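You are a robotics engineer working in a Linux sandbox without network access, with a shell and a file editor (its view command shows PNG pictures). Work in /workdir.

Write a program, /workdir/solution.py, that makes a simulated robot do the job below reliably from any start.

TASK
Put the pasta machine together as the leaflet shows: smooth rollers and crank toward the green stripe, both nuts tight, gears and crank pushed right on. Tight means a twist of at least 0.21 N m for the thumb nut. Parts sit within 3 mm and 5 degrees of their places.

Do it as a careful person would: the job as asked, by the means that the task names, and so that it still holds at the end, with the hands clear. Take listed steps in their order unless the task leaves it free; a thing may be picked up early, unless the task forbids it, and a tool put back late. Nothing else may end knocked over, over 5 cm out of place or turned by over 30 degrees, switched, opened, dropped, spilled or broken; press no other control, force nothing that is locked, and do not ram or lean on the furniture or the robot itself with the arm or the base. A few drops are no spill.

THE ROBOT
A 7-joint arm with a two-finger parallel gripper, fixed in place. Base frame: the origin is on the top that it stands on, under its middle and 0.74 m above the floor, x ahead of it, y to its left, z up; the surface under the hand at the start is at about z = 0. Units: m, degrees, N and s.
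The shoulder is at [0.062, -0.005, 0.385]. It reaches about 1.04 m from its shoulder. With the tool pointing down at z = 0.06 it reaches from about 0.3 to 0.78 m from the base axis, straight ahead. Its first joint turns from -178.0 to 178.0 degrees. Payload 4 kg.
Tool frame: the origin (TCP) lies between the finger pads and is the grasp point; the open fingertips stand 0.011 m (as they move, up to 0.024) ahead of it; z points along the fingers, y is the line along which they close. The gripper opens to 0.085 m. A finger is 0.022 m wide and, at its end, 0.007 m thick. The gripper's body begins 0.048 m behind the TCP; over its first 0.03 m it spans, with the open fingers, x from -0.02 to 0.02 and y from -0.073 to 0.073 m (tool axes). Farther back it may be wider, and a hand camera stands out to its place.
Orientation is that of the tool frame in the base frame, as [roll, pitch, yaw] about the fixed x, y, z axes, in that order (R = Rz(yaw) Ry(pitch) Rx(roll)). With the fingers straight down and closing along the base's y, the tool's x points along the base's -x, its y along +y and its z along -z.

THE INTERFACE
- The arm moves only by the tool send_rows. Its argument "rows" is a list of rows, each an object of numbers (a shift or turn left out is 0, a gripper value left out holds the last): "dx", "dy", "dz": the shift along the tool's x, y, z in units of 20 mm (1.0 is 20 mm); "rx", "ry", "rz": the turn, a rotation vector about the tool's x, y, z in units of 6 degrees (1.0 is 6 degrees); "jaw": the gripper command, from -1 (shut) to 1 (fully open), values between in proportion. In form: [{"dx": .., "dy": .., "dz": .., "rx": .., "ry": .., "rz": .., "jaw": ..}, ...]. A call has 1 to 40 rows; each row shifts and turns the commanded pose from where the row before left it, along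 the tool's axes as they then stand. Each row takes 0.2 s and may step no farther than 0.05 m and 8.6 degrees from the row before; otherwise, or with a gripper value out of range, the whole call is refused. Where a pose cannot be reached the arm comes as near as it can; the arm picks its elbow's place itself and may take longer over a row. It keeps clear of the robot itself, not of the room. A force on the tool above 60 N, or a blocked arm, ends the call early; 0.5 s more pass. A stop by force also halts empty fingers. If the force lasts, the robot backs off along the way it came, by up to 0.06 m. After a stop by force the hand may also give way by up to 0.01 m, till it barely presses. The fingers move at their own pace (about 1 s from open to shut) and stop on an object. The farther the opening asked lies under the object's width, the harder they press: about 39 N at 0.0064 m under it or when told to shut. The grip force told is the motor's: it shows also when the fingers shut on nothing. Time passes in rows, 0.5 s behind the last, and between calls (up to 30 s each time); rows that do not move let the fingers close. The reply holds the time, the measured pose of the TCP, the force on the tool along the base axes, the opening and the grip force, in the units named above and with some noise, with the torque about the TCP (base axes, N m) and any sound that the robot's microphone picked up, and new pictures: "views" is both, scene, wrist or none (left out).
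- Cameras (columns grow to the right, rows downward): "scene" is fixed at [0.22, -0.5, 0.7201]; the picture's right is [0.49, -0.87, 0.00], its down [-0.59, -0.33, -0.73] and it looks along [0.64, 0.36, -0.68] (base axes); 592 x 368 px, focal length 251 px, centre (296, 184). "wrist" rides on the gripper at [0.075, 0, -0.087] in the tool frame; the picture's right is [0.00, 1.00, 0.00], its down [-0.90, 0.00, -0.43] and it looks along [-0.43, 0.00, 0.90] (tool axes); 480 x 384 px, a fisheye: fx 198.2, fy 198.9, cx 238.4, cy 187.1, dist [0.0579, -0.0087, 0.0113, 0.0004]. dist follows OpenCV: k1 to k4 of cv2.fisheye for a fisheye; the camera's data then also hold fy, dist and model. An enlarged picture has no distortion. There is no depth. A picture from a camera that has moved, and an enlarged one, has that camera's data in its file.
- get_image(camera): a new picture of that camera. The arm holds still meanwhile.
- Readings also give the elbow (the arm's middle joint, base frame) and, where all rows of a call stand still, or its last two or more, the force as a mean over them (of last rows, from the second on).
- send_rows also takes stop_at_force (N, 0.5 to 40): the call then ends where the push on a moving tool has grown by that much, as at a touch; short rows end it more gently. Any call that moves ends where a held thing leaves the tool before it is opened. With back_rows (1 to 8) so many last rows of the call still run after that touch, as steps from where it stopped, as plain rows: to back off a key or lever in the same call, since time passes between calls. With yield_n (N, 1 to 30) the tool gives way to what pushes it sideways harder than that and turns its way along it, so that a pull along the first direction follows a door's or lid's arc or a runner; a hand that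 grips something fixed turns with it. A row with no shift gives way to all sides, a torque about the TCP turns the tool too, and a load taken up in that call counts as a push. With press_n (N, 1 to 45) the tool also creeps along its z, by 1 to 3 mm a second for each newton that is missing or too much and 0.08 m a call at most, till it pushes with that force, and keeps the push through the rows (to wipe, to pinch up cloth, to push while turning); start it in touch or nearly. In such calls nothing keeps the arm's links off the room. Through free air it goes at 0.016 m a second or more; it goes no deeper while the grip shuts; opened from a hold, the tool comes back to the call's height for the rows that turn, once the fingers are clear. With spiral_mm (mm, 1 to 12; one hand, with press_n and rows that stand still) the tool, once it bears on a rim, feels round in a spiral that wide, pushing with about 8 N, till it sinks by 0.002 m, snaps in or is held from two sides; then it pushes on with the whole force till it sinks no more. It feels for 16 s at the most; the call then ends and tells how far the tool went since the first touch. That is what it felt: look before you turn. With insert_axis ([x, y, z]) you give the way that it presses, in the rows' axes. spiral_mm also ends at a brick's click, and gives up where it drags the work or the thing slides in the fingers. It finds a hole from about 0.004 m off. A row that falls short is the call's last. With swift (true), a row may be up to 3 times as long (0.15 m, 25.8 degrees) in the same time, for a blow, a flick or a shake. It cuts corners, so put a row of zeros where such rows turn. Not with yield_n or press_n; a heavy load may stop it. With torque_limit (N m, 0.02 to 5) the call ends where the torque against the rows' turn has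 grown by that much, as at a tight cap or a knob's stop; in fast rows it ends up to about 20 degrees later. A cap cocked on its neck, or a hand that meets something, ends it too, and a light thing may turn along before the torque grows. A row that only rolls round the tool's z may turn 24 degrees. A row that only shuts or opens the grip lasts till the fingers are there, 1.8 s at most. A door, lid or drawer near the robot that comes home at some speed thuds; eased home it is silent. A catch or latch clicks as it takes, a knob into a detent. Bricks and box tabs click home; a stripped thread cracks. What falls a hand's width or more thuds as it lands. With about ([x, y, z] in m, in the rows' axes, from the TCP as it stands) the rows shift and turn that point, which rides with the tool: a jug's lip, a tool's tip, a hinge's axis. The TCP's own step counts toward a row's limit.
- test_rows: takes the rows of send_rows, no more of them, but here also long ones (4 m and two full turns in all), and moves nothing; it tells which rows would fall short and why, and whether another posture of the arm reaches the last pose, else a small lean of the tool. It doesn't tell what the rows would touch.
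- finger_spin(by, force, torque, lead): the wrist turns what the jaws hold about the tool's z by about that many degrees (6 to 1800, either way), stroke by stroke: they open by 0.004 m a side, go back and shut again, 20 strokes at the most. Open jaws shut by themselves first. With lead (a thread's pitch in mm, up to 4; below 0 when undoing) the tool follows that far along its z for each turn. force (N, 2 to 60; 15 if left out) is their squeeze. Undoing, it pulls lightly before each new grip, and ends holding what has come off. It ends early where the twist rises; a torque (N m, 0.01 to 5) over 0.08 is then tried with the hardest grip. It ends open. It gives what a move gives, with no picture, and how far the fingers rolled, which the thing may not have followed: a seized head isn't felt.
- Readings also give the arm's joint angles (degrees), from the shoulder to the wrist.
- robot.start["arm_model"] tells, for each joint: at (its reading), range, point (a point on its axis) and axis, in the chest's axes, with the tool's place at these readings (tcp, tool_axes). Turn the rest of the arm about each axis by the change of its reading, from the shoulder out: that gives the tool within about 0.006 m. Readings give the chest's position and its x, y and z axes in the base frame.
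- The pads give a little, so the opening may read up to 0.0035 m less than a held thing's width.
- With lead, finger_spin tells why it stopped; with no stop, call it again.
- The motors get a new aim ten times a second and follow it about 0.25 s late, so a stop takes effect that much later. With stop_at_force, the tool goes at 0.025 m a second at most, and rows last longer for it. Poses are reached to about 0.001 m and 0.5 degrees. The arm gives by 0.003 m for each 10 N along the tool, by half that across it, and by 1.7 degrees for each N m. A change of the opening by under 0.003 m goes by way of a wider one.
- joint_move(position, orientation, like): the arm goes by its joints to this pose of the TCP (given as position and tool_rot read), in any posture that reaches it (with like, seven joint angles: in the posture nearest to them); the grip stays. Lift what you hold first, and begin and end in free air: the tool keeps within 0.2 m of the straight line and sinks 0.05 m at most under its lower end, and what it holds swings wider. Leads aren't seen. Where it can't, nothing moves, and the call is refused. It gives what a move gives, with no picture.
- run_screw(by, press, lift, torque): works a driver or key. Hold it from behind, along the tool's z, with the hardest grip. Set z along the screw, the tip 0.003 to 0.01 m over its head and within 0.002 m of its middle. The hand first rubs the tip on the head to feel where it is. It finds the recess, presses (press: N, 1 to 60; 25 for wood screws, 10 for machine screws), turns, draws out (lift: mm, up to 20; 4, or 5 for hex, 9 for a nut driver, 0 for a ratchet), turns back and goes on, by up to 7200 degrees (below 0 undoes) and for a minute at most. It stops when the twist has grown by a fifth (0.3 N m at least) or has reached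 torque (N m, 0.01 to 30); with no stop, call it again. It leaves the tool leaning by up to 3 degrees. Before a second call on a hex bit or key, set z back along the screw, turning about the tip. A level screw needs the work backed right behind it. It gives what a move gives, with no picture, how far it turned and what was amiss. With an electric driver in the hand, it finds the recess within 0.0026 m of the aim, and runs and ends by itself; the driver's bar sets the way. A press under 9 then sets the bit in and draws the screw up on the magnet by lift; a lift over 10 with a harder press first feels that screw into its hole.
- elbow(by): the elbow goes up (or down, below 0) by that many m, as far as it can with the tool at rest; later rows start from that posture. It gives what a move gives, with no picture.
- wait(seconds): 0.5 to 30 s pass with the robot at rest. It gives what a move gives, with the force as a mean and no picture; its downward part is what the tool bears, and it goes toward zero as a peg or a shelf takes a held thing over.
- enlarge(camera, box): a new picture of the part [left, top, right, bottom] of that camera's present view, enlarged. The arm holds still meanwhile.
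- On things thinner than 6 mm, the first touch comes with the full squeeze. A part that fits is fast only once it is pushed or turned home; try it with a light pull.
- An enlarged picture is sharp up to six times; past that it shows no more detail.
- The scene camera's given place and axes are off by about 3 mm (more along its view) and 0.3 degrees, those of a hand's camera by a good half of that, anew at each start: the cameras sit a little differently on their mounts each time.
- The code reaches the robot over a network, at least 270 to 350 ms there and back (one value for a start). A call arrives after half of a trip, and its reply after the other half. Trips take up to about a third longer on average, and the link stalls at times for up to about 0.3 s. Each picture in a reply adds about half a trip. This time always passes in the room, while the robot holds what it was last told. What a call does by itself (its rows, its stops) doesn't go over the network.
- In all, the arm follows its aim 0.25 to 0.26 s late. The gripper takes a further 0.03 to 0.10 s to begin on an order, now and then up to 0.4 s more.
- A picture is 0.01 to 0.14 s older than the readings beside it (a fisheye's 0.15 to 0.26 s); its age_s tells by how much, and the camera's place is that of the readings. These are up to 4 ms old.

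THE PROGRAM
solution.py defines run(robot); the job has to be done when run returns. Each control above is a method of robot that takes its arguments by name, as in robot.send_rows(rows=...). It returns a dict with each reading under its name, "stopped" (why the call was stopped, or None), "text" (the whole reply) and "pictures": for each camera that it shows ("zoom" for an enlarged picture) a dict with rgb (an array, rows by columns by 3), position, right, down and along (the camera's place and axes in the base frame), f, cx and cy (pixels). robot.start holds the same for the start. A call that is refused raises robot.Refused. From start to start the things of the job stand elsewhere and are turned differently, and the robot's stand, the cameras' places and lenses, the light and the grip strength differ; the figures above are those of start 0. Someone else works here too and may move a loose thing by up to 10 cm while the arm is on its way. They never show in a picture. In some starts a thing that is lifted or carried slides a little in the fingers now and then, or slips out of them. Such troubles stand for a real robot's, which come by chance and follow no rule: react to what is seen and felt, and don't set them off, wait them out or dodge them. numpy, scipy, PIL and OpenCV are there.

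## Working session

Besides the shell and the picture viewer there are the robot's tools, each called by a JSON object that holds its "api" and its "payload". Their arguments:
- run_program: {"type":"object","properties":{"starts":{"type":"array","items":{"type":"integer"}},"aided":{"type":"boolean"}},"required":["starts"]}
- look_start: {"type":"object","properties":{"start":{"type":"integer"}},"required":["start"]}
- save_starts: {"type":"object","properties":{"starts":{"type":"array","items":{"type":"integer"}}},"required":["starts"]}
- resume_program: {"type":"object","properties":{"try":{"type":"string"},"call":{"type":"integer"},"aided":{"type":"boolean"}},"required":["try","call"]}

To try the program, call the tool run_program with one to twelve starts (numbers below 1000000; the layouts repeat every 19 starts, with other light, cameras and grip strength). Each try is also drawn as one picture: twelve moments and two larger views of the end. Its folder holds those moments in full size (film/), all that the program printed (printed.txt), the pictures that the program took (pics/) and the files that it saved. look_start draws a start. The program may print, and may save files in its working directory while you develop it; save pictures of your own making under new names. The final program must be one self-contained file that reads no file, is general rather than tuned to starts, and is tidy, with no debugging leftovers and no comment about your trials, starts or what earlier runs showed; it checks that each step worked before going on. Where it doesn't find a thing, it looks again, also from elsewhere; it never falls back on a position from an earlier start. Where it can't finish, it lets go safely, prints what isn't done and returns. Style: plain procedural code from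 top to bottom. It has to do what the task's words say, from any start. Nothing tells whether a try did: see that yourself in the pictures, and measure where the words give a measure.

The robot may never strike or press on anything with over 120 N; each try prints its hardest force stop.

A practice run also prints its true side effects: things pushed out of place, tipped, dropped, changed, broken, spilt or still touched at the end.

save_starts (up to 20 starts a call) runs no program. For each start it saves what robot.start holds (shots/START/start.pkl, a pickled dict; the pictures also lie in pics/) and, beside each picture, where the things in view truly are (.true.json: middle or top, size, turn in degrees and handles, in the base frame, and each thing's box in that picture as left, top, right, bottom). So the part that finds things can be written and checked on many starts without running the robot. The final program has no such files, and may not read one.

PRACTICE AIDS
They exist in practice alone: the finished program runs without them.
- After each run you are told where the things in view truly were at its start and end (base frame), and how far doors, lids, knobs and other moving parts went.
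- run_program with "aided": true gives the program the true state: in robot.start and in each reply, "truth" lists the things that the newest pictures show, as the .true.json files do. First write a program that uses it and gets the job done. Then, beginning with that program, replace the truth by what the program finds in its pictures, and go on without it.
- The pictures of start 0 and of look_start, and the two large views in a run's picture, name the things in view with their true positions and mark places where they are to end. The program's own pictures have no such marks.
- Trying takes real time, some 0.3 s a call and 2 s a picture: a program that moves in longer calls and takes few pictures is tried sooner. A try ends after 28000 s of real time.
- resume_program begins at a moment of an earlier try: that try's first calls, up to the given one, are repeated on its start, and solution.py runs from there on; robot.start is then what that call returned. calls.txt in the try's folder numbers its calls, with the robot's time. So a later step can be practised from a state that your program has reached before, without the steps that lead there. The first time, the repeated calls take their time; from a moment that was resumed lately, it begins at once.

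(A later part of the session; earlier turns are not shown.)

```bash
cd /workdir && wc -l src/*.py && cat mk.py && cat m1.py
```

```text
    88 src/a_geo.py
   233 src/b_shapes.py
    85 src/c_arm.py
   166 src/d_travel.py
    55 src/dbg.py
   223 src/e_see.py
   162 src/f_machine.py
   282 src/g_survey.py
   275 src/g_zstray.py
   294 src/h_plan.py
   223 src/i_hand.py
   299 src/j_steps.py
    29 src/k_main.py
  2414 total
import sys,glob,pickle,base64
# mk.py MAIN [last=NAME] [from=RUN:MARK[:AS]]
s=''.join(open(f).read() for f in sorted(glob.glob('src/[a-z]_*.py'))+['src/dbg.py']+sys.argv[1].split(','))
for a in sys.argv[2:]:
    k,v=a.split('=')
    if k=='last': s+='\nLAST=%r\n'%v
    if k=='from':
        run,name,*rest=v.split(':'); run=sorted(glob.glob('runs/%s*'%run))[-1]
        call,blob=pickle.load(open(run+'/marks.pkl','rb'))[name]
        s+='\nRESUME=(%r,%d,%r)\n'%(rest[0] if rest else name,call,base64.b64encode(blob).decode()); print('resume try',run[5:],'call',call)
open('solution.py','w').write(s); compile(s,'solution.py','exec')


def setup():
    locate_machine()
    survey()
    for p in S["parts"]: log("  part", p["kind"], fmt(inv(S["machine"]) @ p["pose"]), "%.2f" % p.get("score", 0))


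def final():
    check_gears()
    withdraw()
    print("done")
STEP_NAMES = "frame1 frame2 chute roller1 roller2 roller3 roller4 bar1 bar2 tie nut1 nut2 gear1 gear2 gear3 gear4 crank".split()
STEPS = [("setup", setup)] + [(n, functools.partial(build_step, k)) for k, n in enumerate(STEP_NAMES)] + [("final", final)]
_recover, _anew = recover, look_for_anew
def recover(mishap):
    print("mishap", S.get("step"), type(mishap).__name__[0], "" if isinstance(mishap, Dropped) else str(mishap)[:60], S["held"] and S["held"]["kind"])
    snap("mishap", (0, 0, 0), 0.4)
    _recover(mishap)
def look_for_anew(part):
    print("doubt", S.get("step")); log("DOUBT")
    _anew(part)


def run(robot):
    S.update(parts=[], held=None, mount=np.zeros(6))
    first = restore(robot)
    note(robot.start)
    if first is None:
        S["lens"] = view_of(robot.start["pictures"]["wrist"])
        S["scene"] = {k: v for k, v in view_of(robot.start["pictures"]["scene"]).items() if k not in ("rgb", "tones")}
    elif "machine" in S:
        S.setdefault("table", S["machine"])
        for p in S["parts"]: p.setdefault("astray", False)
    names = [n for n, f in STEPS]
    try:
        for name, step in STEPS[names.index(first) if first else 0:names.index(LAST) + 1 if "LAST" in globals() else None]:
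            S["step"] = name
            mark(name)
            step()
        mark("end")
    except Exception as e:
        import traceback
        log("TROUBLE", traceback.format_exc()); print("TROUBLE", name, repr(e))
        dump()
        snap("trouble", (0, 0, 0), 0.5); keep("trouble", S["robot"].get_image(camera="wrist")["pictures"]["wrist"])
    dump()
```

```bash
cd /workdir && cat src/j_steps.py
```

```text
# ---------------------------------------------------------------- the leaflet's steps

STUD_TOP, SHAFT_END, FRAME_FACE, AXIS = 170, 108, 88, 115
# The parts in the leaflet's order, with their places on the base (mm; x along the rollers, y away from the stripe).
BUILD = [("frame", -80, 0, 10), ("frame", 80, 0, 10), ("chute", 0, 0, 10), ("smooth", 0, -47, 103), ("smooth", 0, -22, 103),
         ("grooved", 0, 22, 103), ("grooved", 0, 47, 103), ("bar", -80, 0, 120.5), ("bar", 80, 0, 120.5), ("tie", 0, 0, 143),
         ("nut", -80, 0, 153), ("nut", 80, 0, 153), ("wheel", -95, -47, 103), ("wheel", -95, -22, 103),
         ("wheel", -95, 22, 103), ("wheel", -95, 47, 103), ("crank", 88, -47, 105)]


def crank_at(x, roll):
    return S["machine"] @ shift(x * MM, -0.047, AXIS * MM) @ turn(X, roll) @ shift(z=-0.01)


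def place_of(step):
    kind, x, y, z = BUILD[step]
    return crank_at(x, -90) if kind == "crank" else S["machine"] @ shift(x * MM, y * MM, z * MM)


def found_in_place(step):
    """The part that is already where a step wants it, or None; a nut, a gear or the crank need only be on its stud or shaft."""
    kind, x = BUILD[step][:2]
    outward = np.outer(np.arange(0, 0.017, 0.002), {"nut": 0.6 * Z, "wheel": -X, "crank": X}.get(kind, 0 * X))
    for part in S["parts"]:
        if family(part["kind"]) == family(kind) and (part["fitted"] or part["astray"]):
            T = part["pose"] @ inv(ON_RIM) if part["kind"] == "gear" else part["pose"]
            if min(unlike(kind, T, place_of(step) @ shift(*out)) for out in outward) < (0.01 if kind == "crank" else 0.0035):
                return part
    return None


def make_room(step):
    """Lay down parts that fell while they were shifted; shift each that the step's part would shut in, while it can be reached."""
    built = [placed(place_of(k), SHAPES[BUILD[k][0]]["boxes"]) for k in range(len(BUILD))]
    ground = [placed(np.eye(4), [TABLE] + STAND)]
    ground += [placed(part["pose"], SHAPES[part["kind"]]["boxes"]) for part in S["parts"] if part["kind"] in ("base", "leaflet")]
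    for kind in sorted({family(kind) for kind, *place in BUILD[step + 1:]}):
        for part in loose_parts(kind):
            if part["astray"]:
                if kind != family(BUILD[step][0]) and in_sight(part):
                    lay_down(part)
                continue
            ways = shifting_grasps(part["kind"])
            if can_pick(part["kind"], part["pose"], [way for way in ways if way["cost"] < 55], joined(ground + built[:step + 1])):
                continue
            if can_pick(part["kind"], part["pose"], ways, joined(ground + built[:step])) and in_sight(part):
                shift_aside(part, [way for way in ways if way["cost"] < 15], joined([obstacles(part)] + built))


def height_over(goal):
    """How far the held part still is from its goal, along the way in."""
    return ((S["tool"] @ S["grip"])[:3, 3] - goal["pose"][:3, 3]) @ unit(goal["entry"])


def pose_over(goal, height):
    return shift(*unit(goal["entry"]) * height) @ goal["pose"] @ inv(S["grip"])


def advance(goal, until, force, mouths=()):
    """Move the held part straight along its way in, slowly past each mouth, till it is so far from the goal."""
    heights = [height_over(goal)]
    while len(heights) == 1 or abs(heights[-1] - until) > 1e-6:
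        step = 0.0015 if any(-0.003 < heights[-1] - mouth < 0.008 for mouth in mouths) else 0.005
        heights.append(heights[-1] + np.clip(until - heights[-1], -step, step))
    follow([shift(*unit(goal["entry"]) * (height - heights[0])) @ S["tool"] for height in heights[1:]], stop_at_force=force)
    still_holding()


def feel_for_hole(goal):
    axis = S["tool"][:3, :3].T @ -unit(goal["entry"])
    send([{"dz": 0.0}] * 10, press_n=8, spiral_mm=3, insert_axis=axis.tolist())
    still_holding()


def slide_in(goal, mouths, slack, beyond):
    """Move the held part in past each mouth that it may catch on; returns whether it got to within the slack."""
    if not follow([pose_over(goal, mouths[0] + 0.005)], step=0.005, rest=1, stop_at_force=6):
        settle(pose_over(goal, mouths[0] + 0.005))
    still_holding()
    for attempt, force in enumerate((4.5, 7, 7, 8)):
        advance(goal, -beyond, force, mouths)
        log("  in", "%.1f" % (height_over(goal) / MM))
        if height_over(goal) < slack or (attempt > 0 and check_grip()):
            return height_over(goal) < slack
        if attempt in (1, 2) or (attempt == 0 and any(abs(height_over(goal) - mouth) < 0.003 for mouth in mouths[:-1])):
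            feel_for_hole(goal)
    return height_over(goal) < slack + 0.002


def insert(goal, mouths, slack=0.0018, beyond=0.003):
    """Bring the held part to its goal; where it catches, back out, look and try again."""
    for attempt in range(3):
        bring(goal)
        if slide_in(goal, mouths, slack, beyond):
            log("  seat", S["held"]["kind"], fmt(inv(goal["pose"]) @ S["tool"] @ S["grip"]))
            return
        advance(goal, np.linalg.norm(goal["entry"]), 25)
    raise Trouble("it did not go in")


def leave_at(T):
    """Let go of the held part and list it as fitted."""
    part = S["held"]
    let_go()
    part.update(pose=T, fitted=True, astray=False)
    return part


def set_on_studs(kind, x, z):
    """Slide a frame, a bearing bar or the tie bar down the studs."""
    over = STUD_TOP + (26 if kind == "frame" else 12) - z
    goal = fetch(kind, [goal_at(x, 0, z, turned, (0, 0, over)) for turned in BOTH_WAYS])
    lugs = 13.5 * MM * (kind == "bar")
    insert(goal, [(STUD_TOP - z) * MM - lugs] + ([lugs + 0.002] if lugs else []) + [0], 0.0018 if kind == "frame" else 0.004)
    return leave_at(goal["pose"])


def set_chute():
    goal = fetch("chute", [goal_at(0, 0, 10, turned, (0, 0, 170)) for turned in BOTH_WAYS])
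    insert(goal, [0.004, 0])
    return leave_at(goal["pose"])


def set_roller(kind, y):
    """Lower a roller into its slots; beside another the hand leans away from that, and lets go a little early if it must."""
    goals = [goal_at(0, y, AXIS + higher, turn(X, roll) @ turned @ shift(z=-0.012), (0, 0, 42 - higher), abs(roll) / 3 + 3 * higher)
             for turned in BOTH_WAYS for roll in (0, -20, -28, -35, -45, -55, 20, 35, 45) for higher in (0, 3, 6, 9, 12)]
    goal = fetch(kind, goals)
    still_in = np.linalg.norm(goal["entry"]) - 0.042
    insert(goal, [0.029 + still_in, 0.02 + still_in, 0], 0.006, 0.001)
    return leave_at(S["machine"] @ shift(0, y * MM, 0.103))


def set_nut(x):
    """Set a nut on its stud; the fingers stay on it."""
    goal = fetch("nut", [goal_at(x, 0, 153, turn(Z, yaw), (0, 0, 29)) for yaw in range(0, 360, 18)])
    insert(goal, [0.017, 0.009], 0.011)
    return S["held"]


def set_gear(y):
    """Set a gear on the end of its shaft."""
    goal = fetch("wheel", [goal_at(-SHAFT_END - 1, y, AXIS, turned @ shift(z=-0.012), (-15, 0, 0)) for turned in BOTH_WAYS])
    insert(goal, [0.006, 0], -0.001, 0.0025)
    return leave_at(goal["pose"])


def set_crank():
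    """Set the crank on the front roller's shaft, its arm level or nearly so, and lead it by its handle till it hangs down."""
    goals = []
    for rise in (30, 20, 10, 0, -10):
        for roll, hanging in ((rise, -90), (180 - rise, 270)):
            handle = np.array([apply(crank_at(91, angle), (0, 0.07, 0.01)) for angle in np.linspace(roll, hanging, 13)])
            goals.append({"pose": crank_at(91, roll), "cost": abs(rise) / 5, "entry": S["machine"][:3, 0] * 0.027,
                          "onward": handle - handle[0]})
    goal = fetch("crank", goals)
    insert(goal, [0.017, 0], 0.003, 0.002)
    path = [shift(*move) @ pose_over(goal, height_over(goal)) for move in goal["onward"]]
    for k in range(0, 12, 3):
        follow(path[k + 1:k + 4], step=0.004, stop_at_force=15)
    settle(path[-1])
    part = leave_at(crank_at(91, -90))
    part["kind"] = "crank"
    return part


def set_part(kind, x, y, z):
    if kind == "chute":
        return set_chute()
    if kind in ("smooth", "grooved"):
        return set_roller(kind, y)
    if kind == "nut":
        return set_nut(x)
    if kind == "wheel":
        return set_gear(y)
    return set_crank() if kind == "crank" else set_on_studs(kind, x, z)


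def tighten(part, seat):
    """Spin a nut down its stud, asking for a little less twist once the fingers only slip; returns whether it came tight."""
    if S["held"] is None:
        way = min(grasps("nut"), key=lambda way: apart(seat @ way["pose"], S["tool"])[1])
        S["grip"] = inv(way["pose"])
        set_gap(way["width"] + OPEN)
        travel(shift(z=0.04) @ seat @ way["pose"])
        follow([seat @ way["pose"]], step=0.005, stop_at_force=5)
    S["held"], tight = None, False
    part.update(pose=seat, fitted=True, astray=False)
    for torque in (0.3, 0.3, 0.3, 0.26, 0.24, 0.23, 0.22, 0.22):
        why = note(S["robot"].finger_spin(by=1800, force=20, torque=torque, lead=1.25))["stopped"] or ""
        height = (S["tool"] @ S["grip"])[2, 3] - seat[2, 3]
        log("  nut over %.1f" % (height / MM), torque, why)
        slipped_at = re.search(r"about ([\d.]+) N m", why)
        tight = height < 0.0065 and ("rose to the torque" in why or bool(slipped_at) and float(slipped_at.group(1)) >= torque)
        if tight or height < -0.005 or "nothing" in why:
            break
    raised = S["tool"] @ shift(z=-0.04)
    follow([raised, raised @ turn(Z, np.clip(S["joints"][6] + 60, -90, 0))], step=0.012)
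    return tight


def push_home(side, y, home):
    """Push a part along its shaft with the sides of the fingers; returns whether they met its face at home (mm from the middle)."""
    poses = [[S["machine"] @ shift(side * (x + 11) * MM, y * MM, 0.108) @ turn(Z, yaw) @ DOWN @ shift(z=-fingertip(0.012))
              for x in (home + 20, home - 5)] for yaw in (0, 180)]
    poses = [pair for pair in poses if all(joints_for(T) is not None for T in pair)]
    if not poses:
        raise Trouble("it cannot be reached to be pushed on")
    outside, inside = min(poses, key=lambda pair: apart(pair[0], S["tool"])[1])
    set_gap(0.012)
    travel(shift(z=0.03) @ outside)
    follow([outside], step=0.005, rest=1, stop_at_force=5)
    for force in (5, 8, 11):
        follow([inside], step=0.0015, stop_at_force=force)
        reached = side * apply(inv(S["machine"]), S["tool"][:3, 3])[0] / MM - 11
        log("  pushed to %.1f" % reached)
        if reached < home + 1.2:
            break
    follow([outside, shift(z=0.04) @ outside], step=0.01)
    return home - 3 < reached < home + 2


def fasten(part, step):
    """Tighten a nut, or push a gear or the crank right on; returns whether that was felt to work."""
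    kind, x, y, z = BUILD[step]
    if kind == "nut":
        return tighten(part, place_of(step))
    felt = kind not in ("wheel", "crank") or push_home(np.sign(x), y, FRAME_FACE + (28 if kind == "crank" else 14))
    part.update(kind=kind, pose=place_of(step), fitted=True, astray=False)
    return felt


def shown_in_place(part, views):
    """Whether the views show the machine where it stood and the part in its place."""
    machine, whole = fit(machine_shape(), S["machine"], views)
    free = np.eye(6)[:4 if part["kind"] == "crank" else 3]
    seen, share = fit_close(part["kind"], part["pose"], views, free, others_than(part), 0.002)
    log("  check", part["kind"], fmt(inv(part["pose"]) @ seen), "%.2f" % share, "machine", fmt(inv(S["machine"]) @ machine), "%.2f" % whole, len(views))
    moved = middle_of(dict(part, pose=seen)) - middle_of(part)
    aside = [np.linalg.norm(np.cross(moved, unit(middle_of(part) - camera_of(view)[:3, 3]))) for view in views]
    return max(aside + [apart(machine, S["machine"])[0]]) < 0.003 and whole > 0.35 and share > (0.4 if part["kind"] == "crank" else 0.55)


def seen_in_place(part):
    corners = np.vstack([corners_of(SHAPES[part["kind"]], part["pose"], 0.01), corners_of(SHAPES["base"], S["machine"])])
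    return shown_in_place(part, [photograph(corners, "check_" + part["kind"])])


def look_for_anew(part):
    """Find the machine again, look at a doubtful part from several sides and, if it is not in its place, search for it."""
    locate_machine()
    if not shown_in_place(part, views_round(middle_of(part), 0.1)):
        find_again(part["kind"], [forget(part)])


def recover(mishap):
    """Find a part that was dropped; after any other mishap, free the hand and look over the machine and the table anew."""
    log("MISHAP", repr(mishap), S["held"] and S["held"]["kind"])
    if S["held"]:
        part = put_back()
        find_again(part["kind"], [forget(part)])
    if not isinstance(mishap, Dropped):
        locate_machine()
        survey()


def build_step(step):
    """Do one of the leaflet's steps and check it; after a mishap, begin the step anew."""
    mishap, patience = None, 8
    while patience > 0:
        try:
            if mishap is not None:
                recover(mishap)
                mishap = None
            found = found_in_place(step)
            if found is None:
                make_room(step)
            part = found or set_part(*BUILD[step])
            if fasten(part, step) and (found or seen_in_place(part)):
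                return
            patience -= 2
            look_for_anew(part)
        except Trouble as trouble:
            mishap = trouble
            patience -= 1 if isinstance(trouble, Dropped) else 3
    raise mishap or Trouble("it would not go right into its place")


def check_gears():
    """Look at the gears once more, now that the crank is on, and put right any that has come off."""
    T = look_from(apply(S["machine"], (-0.11, 0, 0.11)), 0.22)
    if T is not None:
        travel(T)
    steps = [step for step, (kind, *place) in enumerate(BUILD) if kind == "wheel"]
    for step in [step for step in steps if not seen_in_place(found_in_place(step))]:
        look_for_anew(found_in_place(step))
        build_step(step)
```

```bash
cd /workdir && cat src/d_travel.py src/k_main.py src/dbg.py
```

```text
# ---------------------------------------------------------------- moving among the things

TABLE = box((-1500, 1500), (-1500, 1500), (-100, 0))
STAND = [box((-92, 122), (-132, 227), (0, 102)), box((8, 112), (-52, 52), (0, 450)), box((-100, -10), (125, 215), (0, 1200))]
# In the machine's axes: the table's top, and the room beside and behind it, which the hand stays out of.
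TABLE_TOP = box((-590, 590), (-255, 380), (-30, 0))
BEYOND = [box((670 * side, 900 * side), (-700, 700), (0, 900)) for side in (-1, 1)] + [box((-700, 700), (480, 900), (0, 350))]


def obstacles(without=None, floor=0.0):
    """All that the hand keeps clear of; loose things count as a little larger than they are."""
    groups = [placed(shift(z=floor), [TABLE]), placed(np.eye(4), STAND)] + ([placed(S["table"], BEYOND)] if "table" in S else [])
    for part in S["parts"]:
        if part is not S["held"] and part is not without:
            middles, axes, halves = placed(part["pose"], SHAPES[part["kind"]]["boxes"])
            groups.append((middles, axes, halves + (0 if part["fitted"] else 0.002)))
    return joined(groups)


def tallest_loose():
    loose = [part for part in S["parts"] if not part["fitted"] and part is not S["held"] and part["kind"] != "leaflet"]
    return max([corners_of(SHAPES[part["kind"]], part["pose"])[:, 2].max() for part in loose] + [0.0])


def moving_boxes(T, gap, with_load=True):
    groups = [placed(T, hand_boxes(gap))]
    q = joints_for(T, 30)
    if q is not None:
        elbow = shift(*SHOULDER) @ turn(Z, q[0]) @ turn(Y, q[1]) @ shift(z=UPPER_ARM) @ turn(Y, q[3])
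        groups.append(placed(elbow, [box((-48, 48), (-60, 60), (0, 314))]))
    if with_load and S["held"]:
        groups.append(placed(T @ S["grip"], SHAPES[S["held"]["kind"]]["boxes"]))
    return joined(groups)


def lifted(T, height):
    """The pose raised, and moved in or out where the arm would be too short or too tightly folded."""
    T = shift(z=height) @ T
    w = T[:3, 3] - HAND * T[:3, 2] - SHOULDER
    out = np.hypot(w[0], w[1])
    within_reach = np.clip(out, *np.sqrt(np.maximum(np.array([0.27, 0.722]) ** 2 - w[2] ** 2, 0.01)))
    return shift(*w[:2] * (within_reach / out - 1)) @ T if height > 0 else T


def kept_low(path, lowest, gap, world):
    """The path brought down, so that a load is raised only where it has to pass over something."""
    heights = []
    for T in path:
        while T[2, 3] - 0.02 > lowest and joints_for(shift(z=-0.02) @ T) is not None:
            if clearance(moving_boxes(shift(z=-0.02) @ T, gap), world) < 0.022:
                break
            T = shift(z=-0.02) @ T
        heights.append(T[2, 3])
    heights = maximum_filter(np.r_[heights[:-1], path[-1][2, 3]], 5)
    heights = np.minimum(np.maximum.accumulate(heights), np.maximum.accumulate(heights[::-1])[::-1])
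    return [shift(z=min(height - T[2, 3], 0)) @ T for height, T in zip(heights, path)]


def route(A, B, gap):
    """Poses from A to B, along the joints' own way and as low as is safely clear of everything."""
    qa, qb = joints_for(A, 5), joints_for(B, 5)
    if qa is None or qb is None:
        return None
    far = np.linalg.norm(A[:2, 3] - B[:2, 3]) > 0.05
    things, world = obstacles(), obstacles(floor=tallest_loose() * far)
    n = int(np.clip(max(np.abs(qa - qb).max() / 7, apart(A, B)[0] / 0.025), 2, 60))
    level = [tool_at(qa + (qb - qa) * k / n) for k in range(n + 1)]
    ends = min(clearance(moving_boxes(T, gap), things) for T in (A, B))
    best = None
    for rise in np.arange(0, 0.36, 0.025):
        top = min(A[2, 3], B[2, 3]) + rise
        path = [lifted(T, max(top - T[2, 3], 0)) for T in level]
        if any(joints_for(T, 5) is None for T in path):
            continue
        legs = [T @ twist(untwist(inv(T) @ over) * k) for T, over in ((A, path[0]), (B, path[-1])) for k in (0.25, 0.5, 0.75)]
        if min(clearance(moving_boxes(T, gap), things) for T in legs) < min(ends, 0.003) - 0.002:
            continue
        room = min(clearance(moving_boxes(T, gap), world) for T in path)
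        if best is None or room > best[0] + 0.002:
            best = room, path
        if room >= 0.022 or (room >= ends - 0.001 > 0.004 and not far):
            break
    if best is None or best[0] < min(0.008, ends - 0.001):
        return None
    path = kept_low(best[1], min(A[2, 3], B[2, 3]), gap, world) if S["held"] else best[1]
    return [T for T in path if apart(T, A)[0] + apart(T, A)[1] > 1e-4] + [B]


def detour(A, B, gap):
    """Poses from A to B by way of a high pose near each of them, with the hand pointing down."""
    stops = []
    for T in (A, B):
        q = joints_for(T, 5)
        options = [] if q is None else [tool_at([q[0] + swing, 17, 0, 100, 0, 63, q[6] * share])
                                        for swing in (0, 25, -25, 50, -50) for share in (0.95, 0.5)]
        stops += itertools.islice((stop for stop in options if route(T, stop, gap)), 1)
    legs = [route(P, Q, gap) for P, Q in zip([A] + stops, stops + [B])]
    return sum(legs, []) if all(legs) else None


def swing_to(T, like=None):
    """Go to a pose by the joints, in the elbow-up posture or one like that given; both ends must be well clear."""
    angles = Rotation.from_matrix(T[:3, :3]).as_euler("xyz", degrees=True)
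    like = joints_for(T, 8) if like is None else like
    try:
        note(S["robot"].joint_move(position=T[:3, 3].tolist(), orientation=angles.tolist(), like=like.tolist()))
    except S["robot"].Refused as refusal:
        log("refused", refusal)
        return False
    return True


def unflip_wrist():
    """Turn a wrist back that has flipped over: high up and nearly straight, so that the hand hardly swings."""
    high = lifted(S["tool"], max(0.41 - S["tool"][2, 3], 0))
    if min(clearance(moving_boxes(T, 0.085), obstacles()) for T in (high, (S["tool"] + high) / 2)) < 0.003 or follow([high]):
        return
    log("UNFLIP")
    j5, j7 = np.sign(S["joints"][[4, 6]] + 1e-6)
    azimuth = np.clip(np.degrees(np.arctan2(high[1, 3], high[0, 3])), -30, 30)
    straight = tool_at([azimuth, 10, 0, 100, -40 * j5, 14, -90 * j7])
    swing_to(straight, np.array([azimuth, 10, 0, 100, 140 * j5, -14, 90 * j7]))
    swing_to(straight)


def tidy_arm():
    """Bring the arm back to its elbow-up posture where it has wandered from that."""
    if S["joints"][5] < 0 or abs(S["joints"][4]) > 135:
        unflip_wrist()
    q = joints_for(S["tool"], 45)
    if q is not None and np.abs(q - S["joints"]).max() > 25:
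        note(S["robot"].elbow(by=0.3))


def travel(T):
    """Go to a pose over everything that is in the way."""
    for attempt in range(3):
        tidy_arm()
        start, gap = S["tool"], max(S["gap"], 0.012)
        path = route(start, T, gap) or detour(start, T, gap)
        if path is None:
            raise Trouble("no clear way for the hand")
        stopped = follow(path, step=0.035, swing=7.5, rest=1)
        if stopped:
            send([{"dz": 0.0}] * 3)
        elif np.linalg.norm(S["force"]) > 10:
            stopped = "it met something"
            follow(path[-2::-1] + [start], step=0.035, swing=7.5)
        still_holding()
        if stopped:
            raise Trouble("the hand was stopped on its way: " + stopped)
        distance, angle = apart(S["tool"], T)
        if distance < 0.004 and angle < 2:
            return
    raise Trouble("the hand did not get there")


def settle(T):
    """Work off the error that is left after a move, where it is more than the joints' play."""
    for attempt in range(2):
        distance, angle = apart(S["tool"], T)
        if distance < 0.0008 and angle < 0.6:
            return
        follow([S["tool"] @ twist(untwist(inv(S["tool"]) @ T) * 0.7)], rest=1)


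# ---------------------------------------------------------------- the job

def withdraw():
    """Let go safely of anything that is held, and raise the hand clear of the work."""
    if S["held"]:
        put_back()
    with contextlib.suppress(Trouble):
        travel(lifted(S["tool"], max(0.32 - S["tool"][2, 3], 0)))


def run(robot):
    S.clear()
    S.update(robot=robot, parts=[], held=None, mount=np.zeros(6))
    note(robot.start)
    S["lens"] = view_of(robot.start["pictures"]["wrist"])
    to_do = ["fitting a " + NAMES[family(kind)] for kind, *place in BUILD] + ["the last check of the gears"]
    try:
        locate_machine()
        survey()
        for step in range(len(BUILD)):
            build_step(step)
            to_do.pop(0)
        check_gears()
        print("The pasta machine is put together.")
    except (Trouble, robot.Refused) as trouble:
        print("Stopped at %s: %s. Not done: %s." % (to_do[0], trouble, ", ".join(to_do)))
    withdraw()


import pickle, time as _time
DBG = {"pics": {}, "n": 0, "calls": 0, "t0": _time.time()}
np.set_printoptions(precision=4, suppress=True, linewidth=200)
def log(*a):
    with open("log.txt", "a") as f:
        print(*a, file=f)
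def fmt(T):
    return "(%.1f %.1f %.1f | %.1f %.1f %.1f)" % (*(T[:3, 3] * 1000), *Rotation.from_matrix(T[:3, :3]).as_euler("xyz", degrees=True))
def trace(reply):
    if reply["time_s"] > 3800 and not DBG.get("late"):
        DBG["late"] = True
        raise TimeoutError
    T = inv(S["machine"]) @ S["tool"] if "machine" in S else S["tool"]
    R = S["machine"][:3, :3] if "machine" in S else np.eye(3)
    known = ("time_s", "position", "tool_rot", "contact_force", "wrist_torque", "finger_gap", "grasp_force", "joint angles", "elbow", "chest", "joints allow", "mean force")
    extra = [l for l in reply["text"].split("\n") if not l.startswith(known)]
    extra = [l.replace("the force on the tool changed by as much as was asked", "FORCE").split("; the commanded pose")[0].replace("out of reach, approached as far as the arm can", "short") for l in extra]
    log("    #%d t%.0f" % (DBG["calls"], reply["time_s"]), fmt(T @ DOWN), "F", np.round(S["force"] @ R, 1), "M", np.round(np.array(reply["wrist_torque"]) @ R, 2), "g%.1f/%.0f" % (S["gap"] * 1000, reply["grasp_force"]), "q", *np.round(S["joints"]).astype(int), *extra)
def keep(name, pic, **more):
    DBG["n"] += 1
    DBG["pics"]["%03d_%s" % (DBG["n"], name)] = dict(pic, tool=S["tool"], gap=S["gap"], grip=S.get("grip") if S.get("held") else None,
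        parts=[dict(p) for p in S["parts"]], held=S["held"] and S["held"]["kind"], **more)
def dump():
    DBG["pics"]["info"] = {"mount": S["mount"], "machine": S.get("machine"), "wood": S.get("wood"), "truth": S["robot"].start.get("truth")}
    pickle.dump(DBG["pics"], open("pics.pkl", "wb"))
    pickle.dump(DBG.get("marks", {}), open("marks.pkl", "wb"))
def mark(name):
    state = {k: v for k, v in S.items() if k not in ("robot", "reply")}
    state["lens"] = {k: v for k, v in S["lens"].items() if k not in ("rgb", "tones")}
    DBG.setdefault("marks", {})[name] = (DBG["calls"], pickle.dumps(state))
    log("== MARK", name, "call", DBG["calls"], "real %.0f" % (_time.time() - DBG["t0"]))
class Counted:
    def __init__(self, robot): self._r = robot
    def __getattr__(self, name):
        f = getattr(self._r, name)
        if name in ("start", "Refused"): return f
        def g(**k):
            DBG["calls"] += 1
            return f(**k)
        return g
def restore(robot):
    import base64
    S["robot"] = Counted(robot)
    if "RESUME" not in globals(): return None
    S.update(pickle.loads(base64.b64decode(RESUME[2]))); DBG["calls"] = RESUME[1]
    return RESUME[0]
def snap(name, point=(0, 0, 0.11), half=0.14):
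    v = S["scene"]
    px = project(v, apply(inv(v["told"]), apply(S["machine"], point))); d = np.linalg.norm(apply(inv(v["told"]), apply(S["machine"], point)))
    h = half / d * v["f"][0]
    reply = S["robot"].enlarge(camera="scene", box=[int(max(px[0]-h,0)), int(max(px[1]-h,0)), int(min(px[0]+h,592)), int(min(px[1]+h,368))])
    keep(name, reply["pictures"]["zoom"], truth=reply.get("truth"))
    if "crank" in name: log("   truth", [t for t in (reply.get("truth") or []) if "crank" in str(t)])
```

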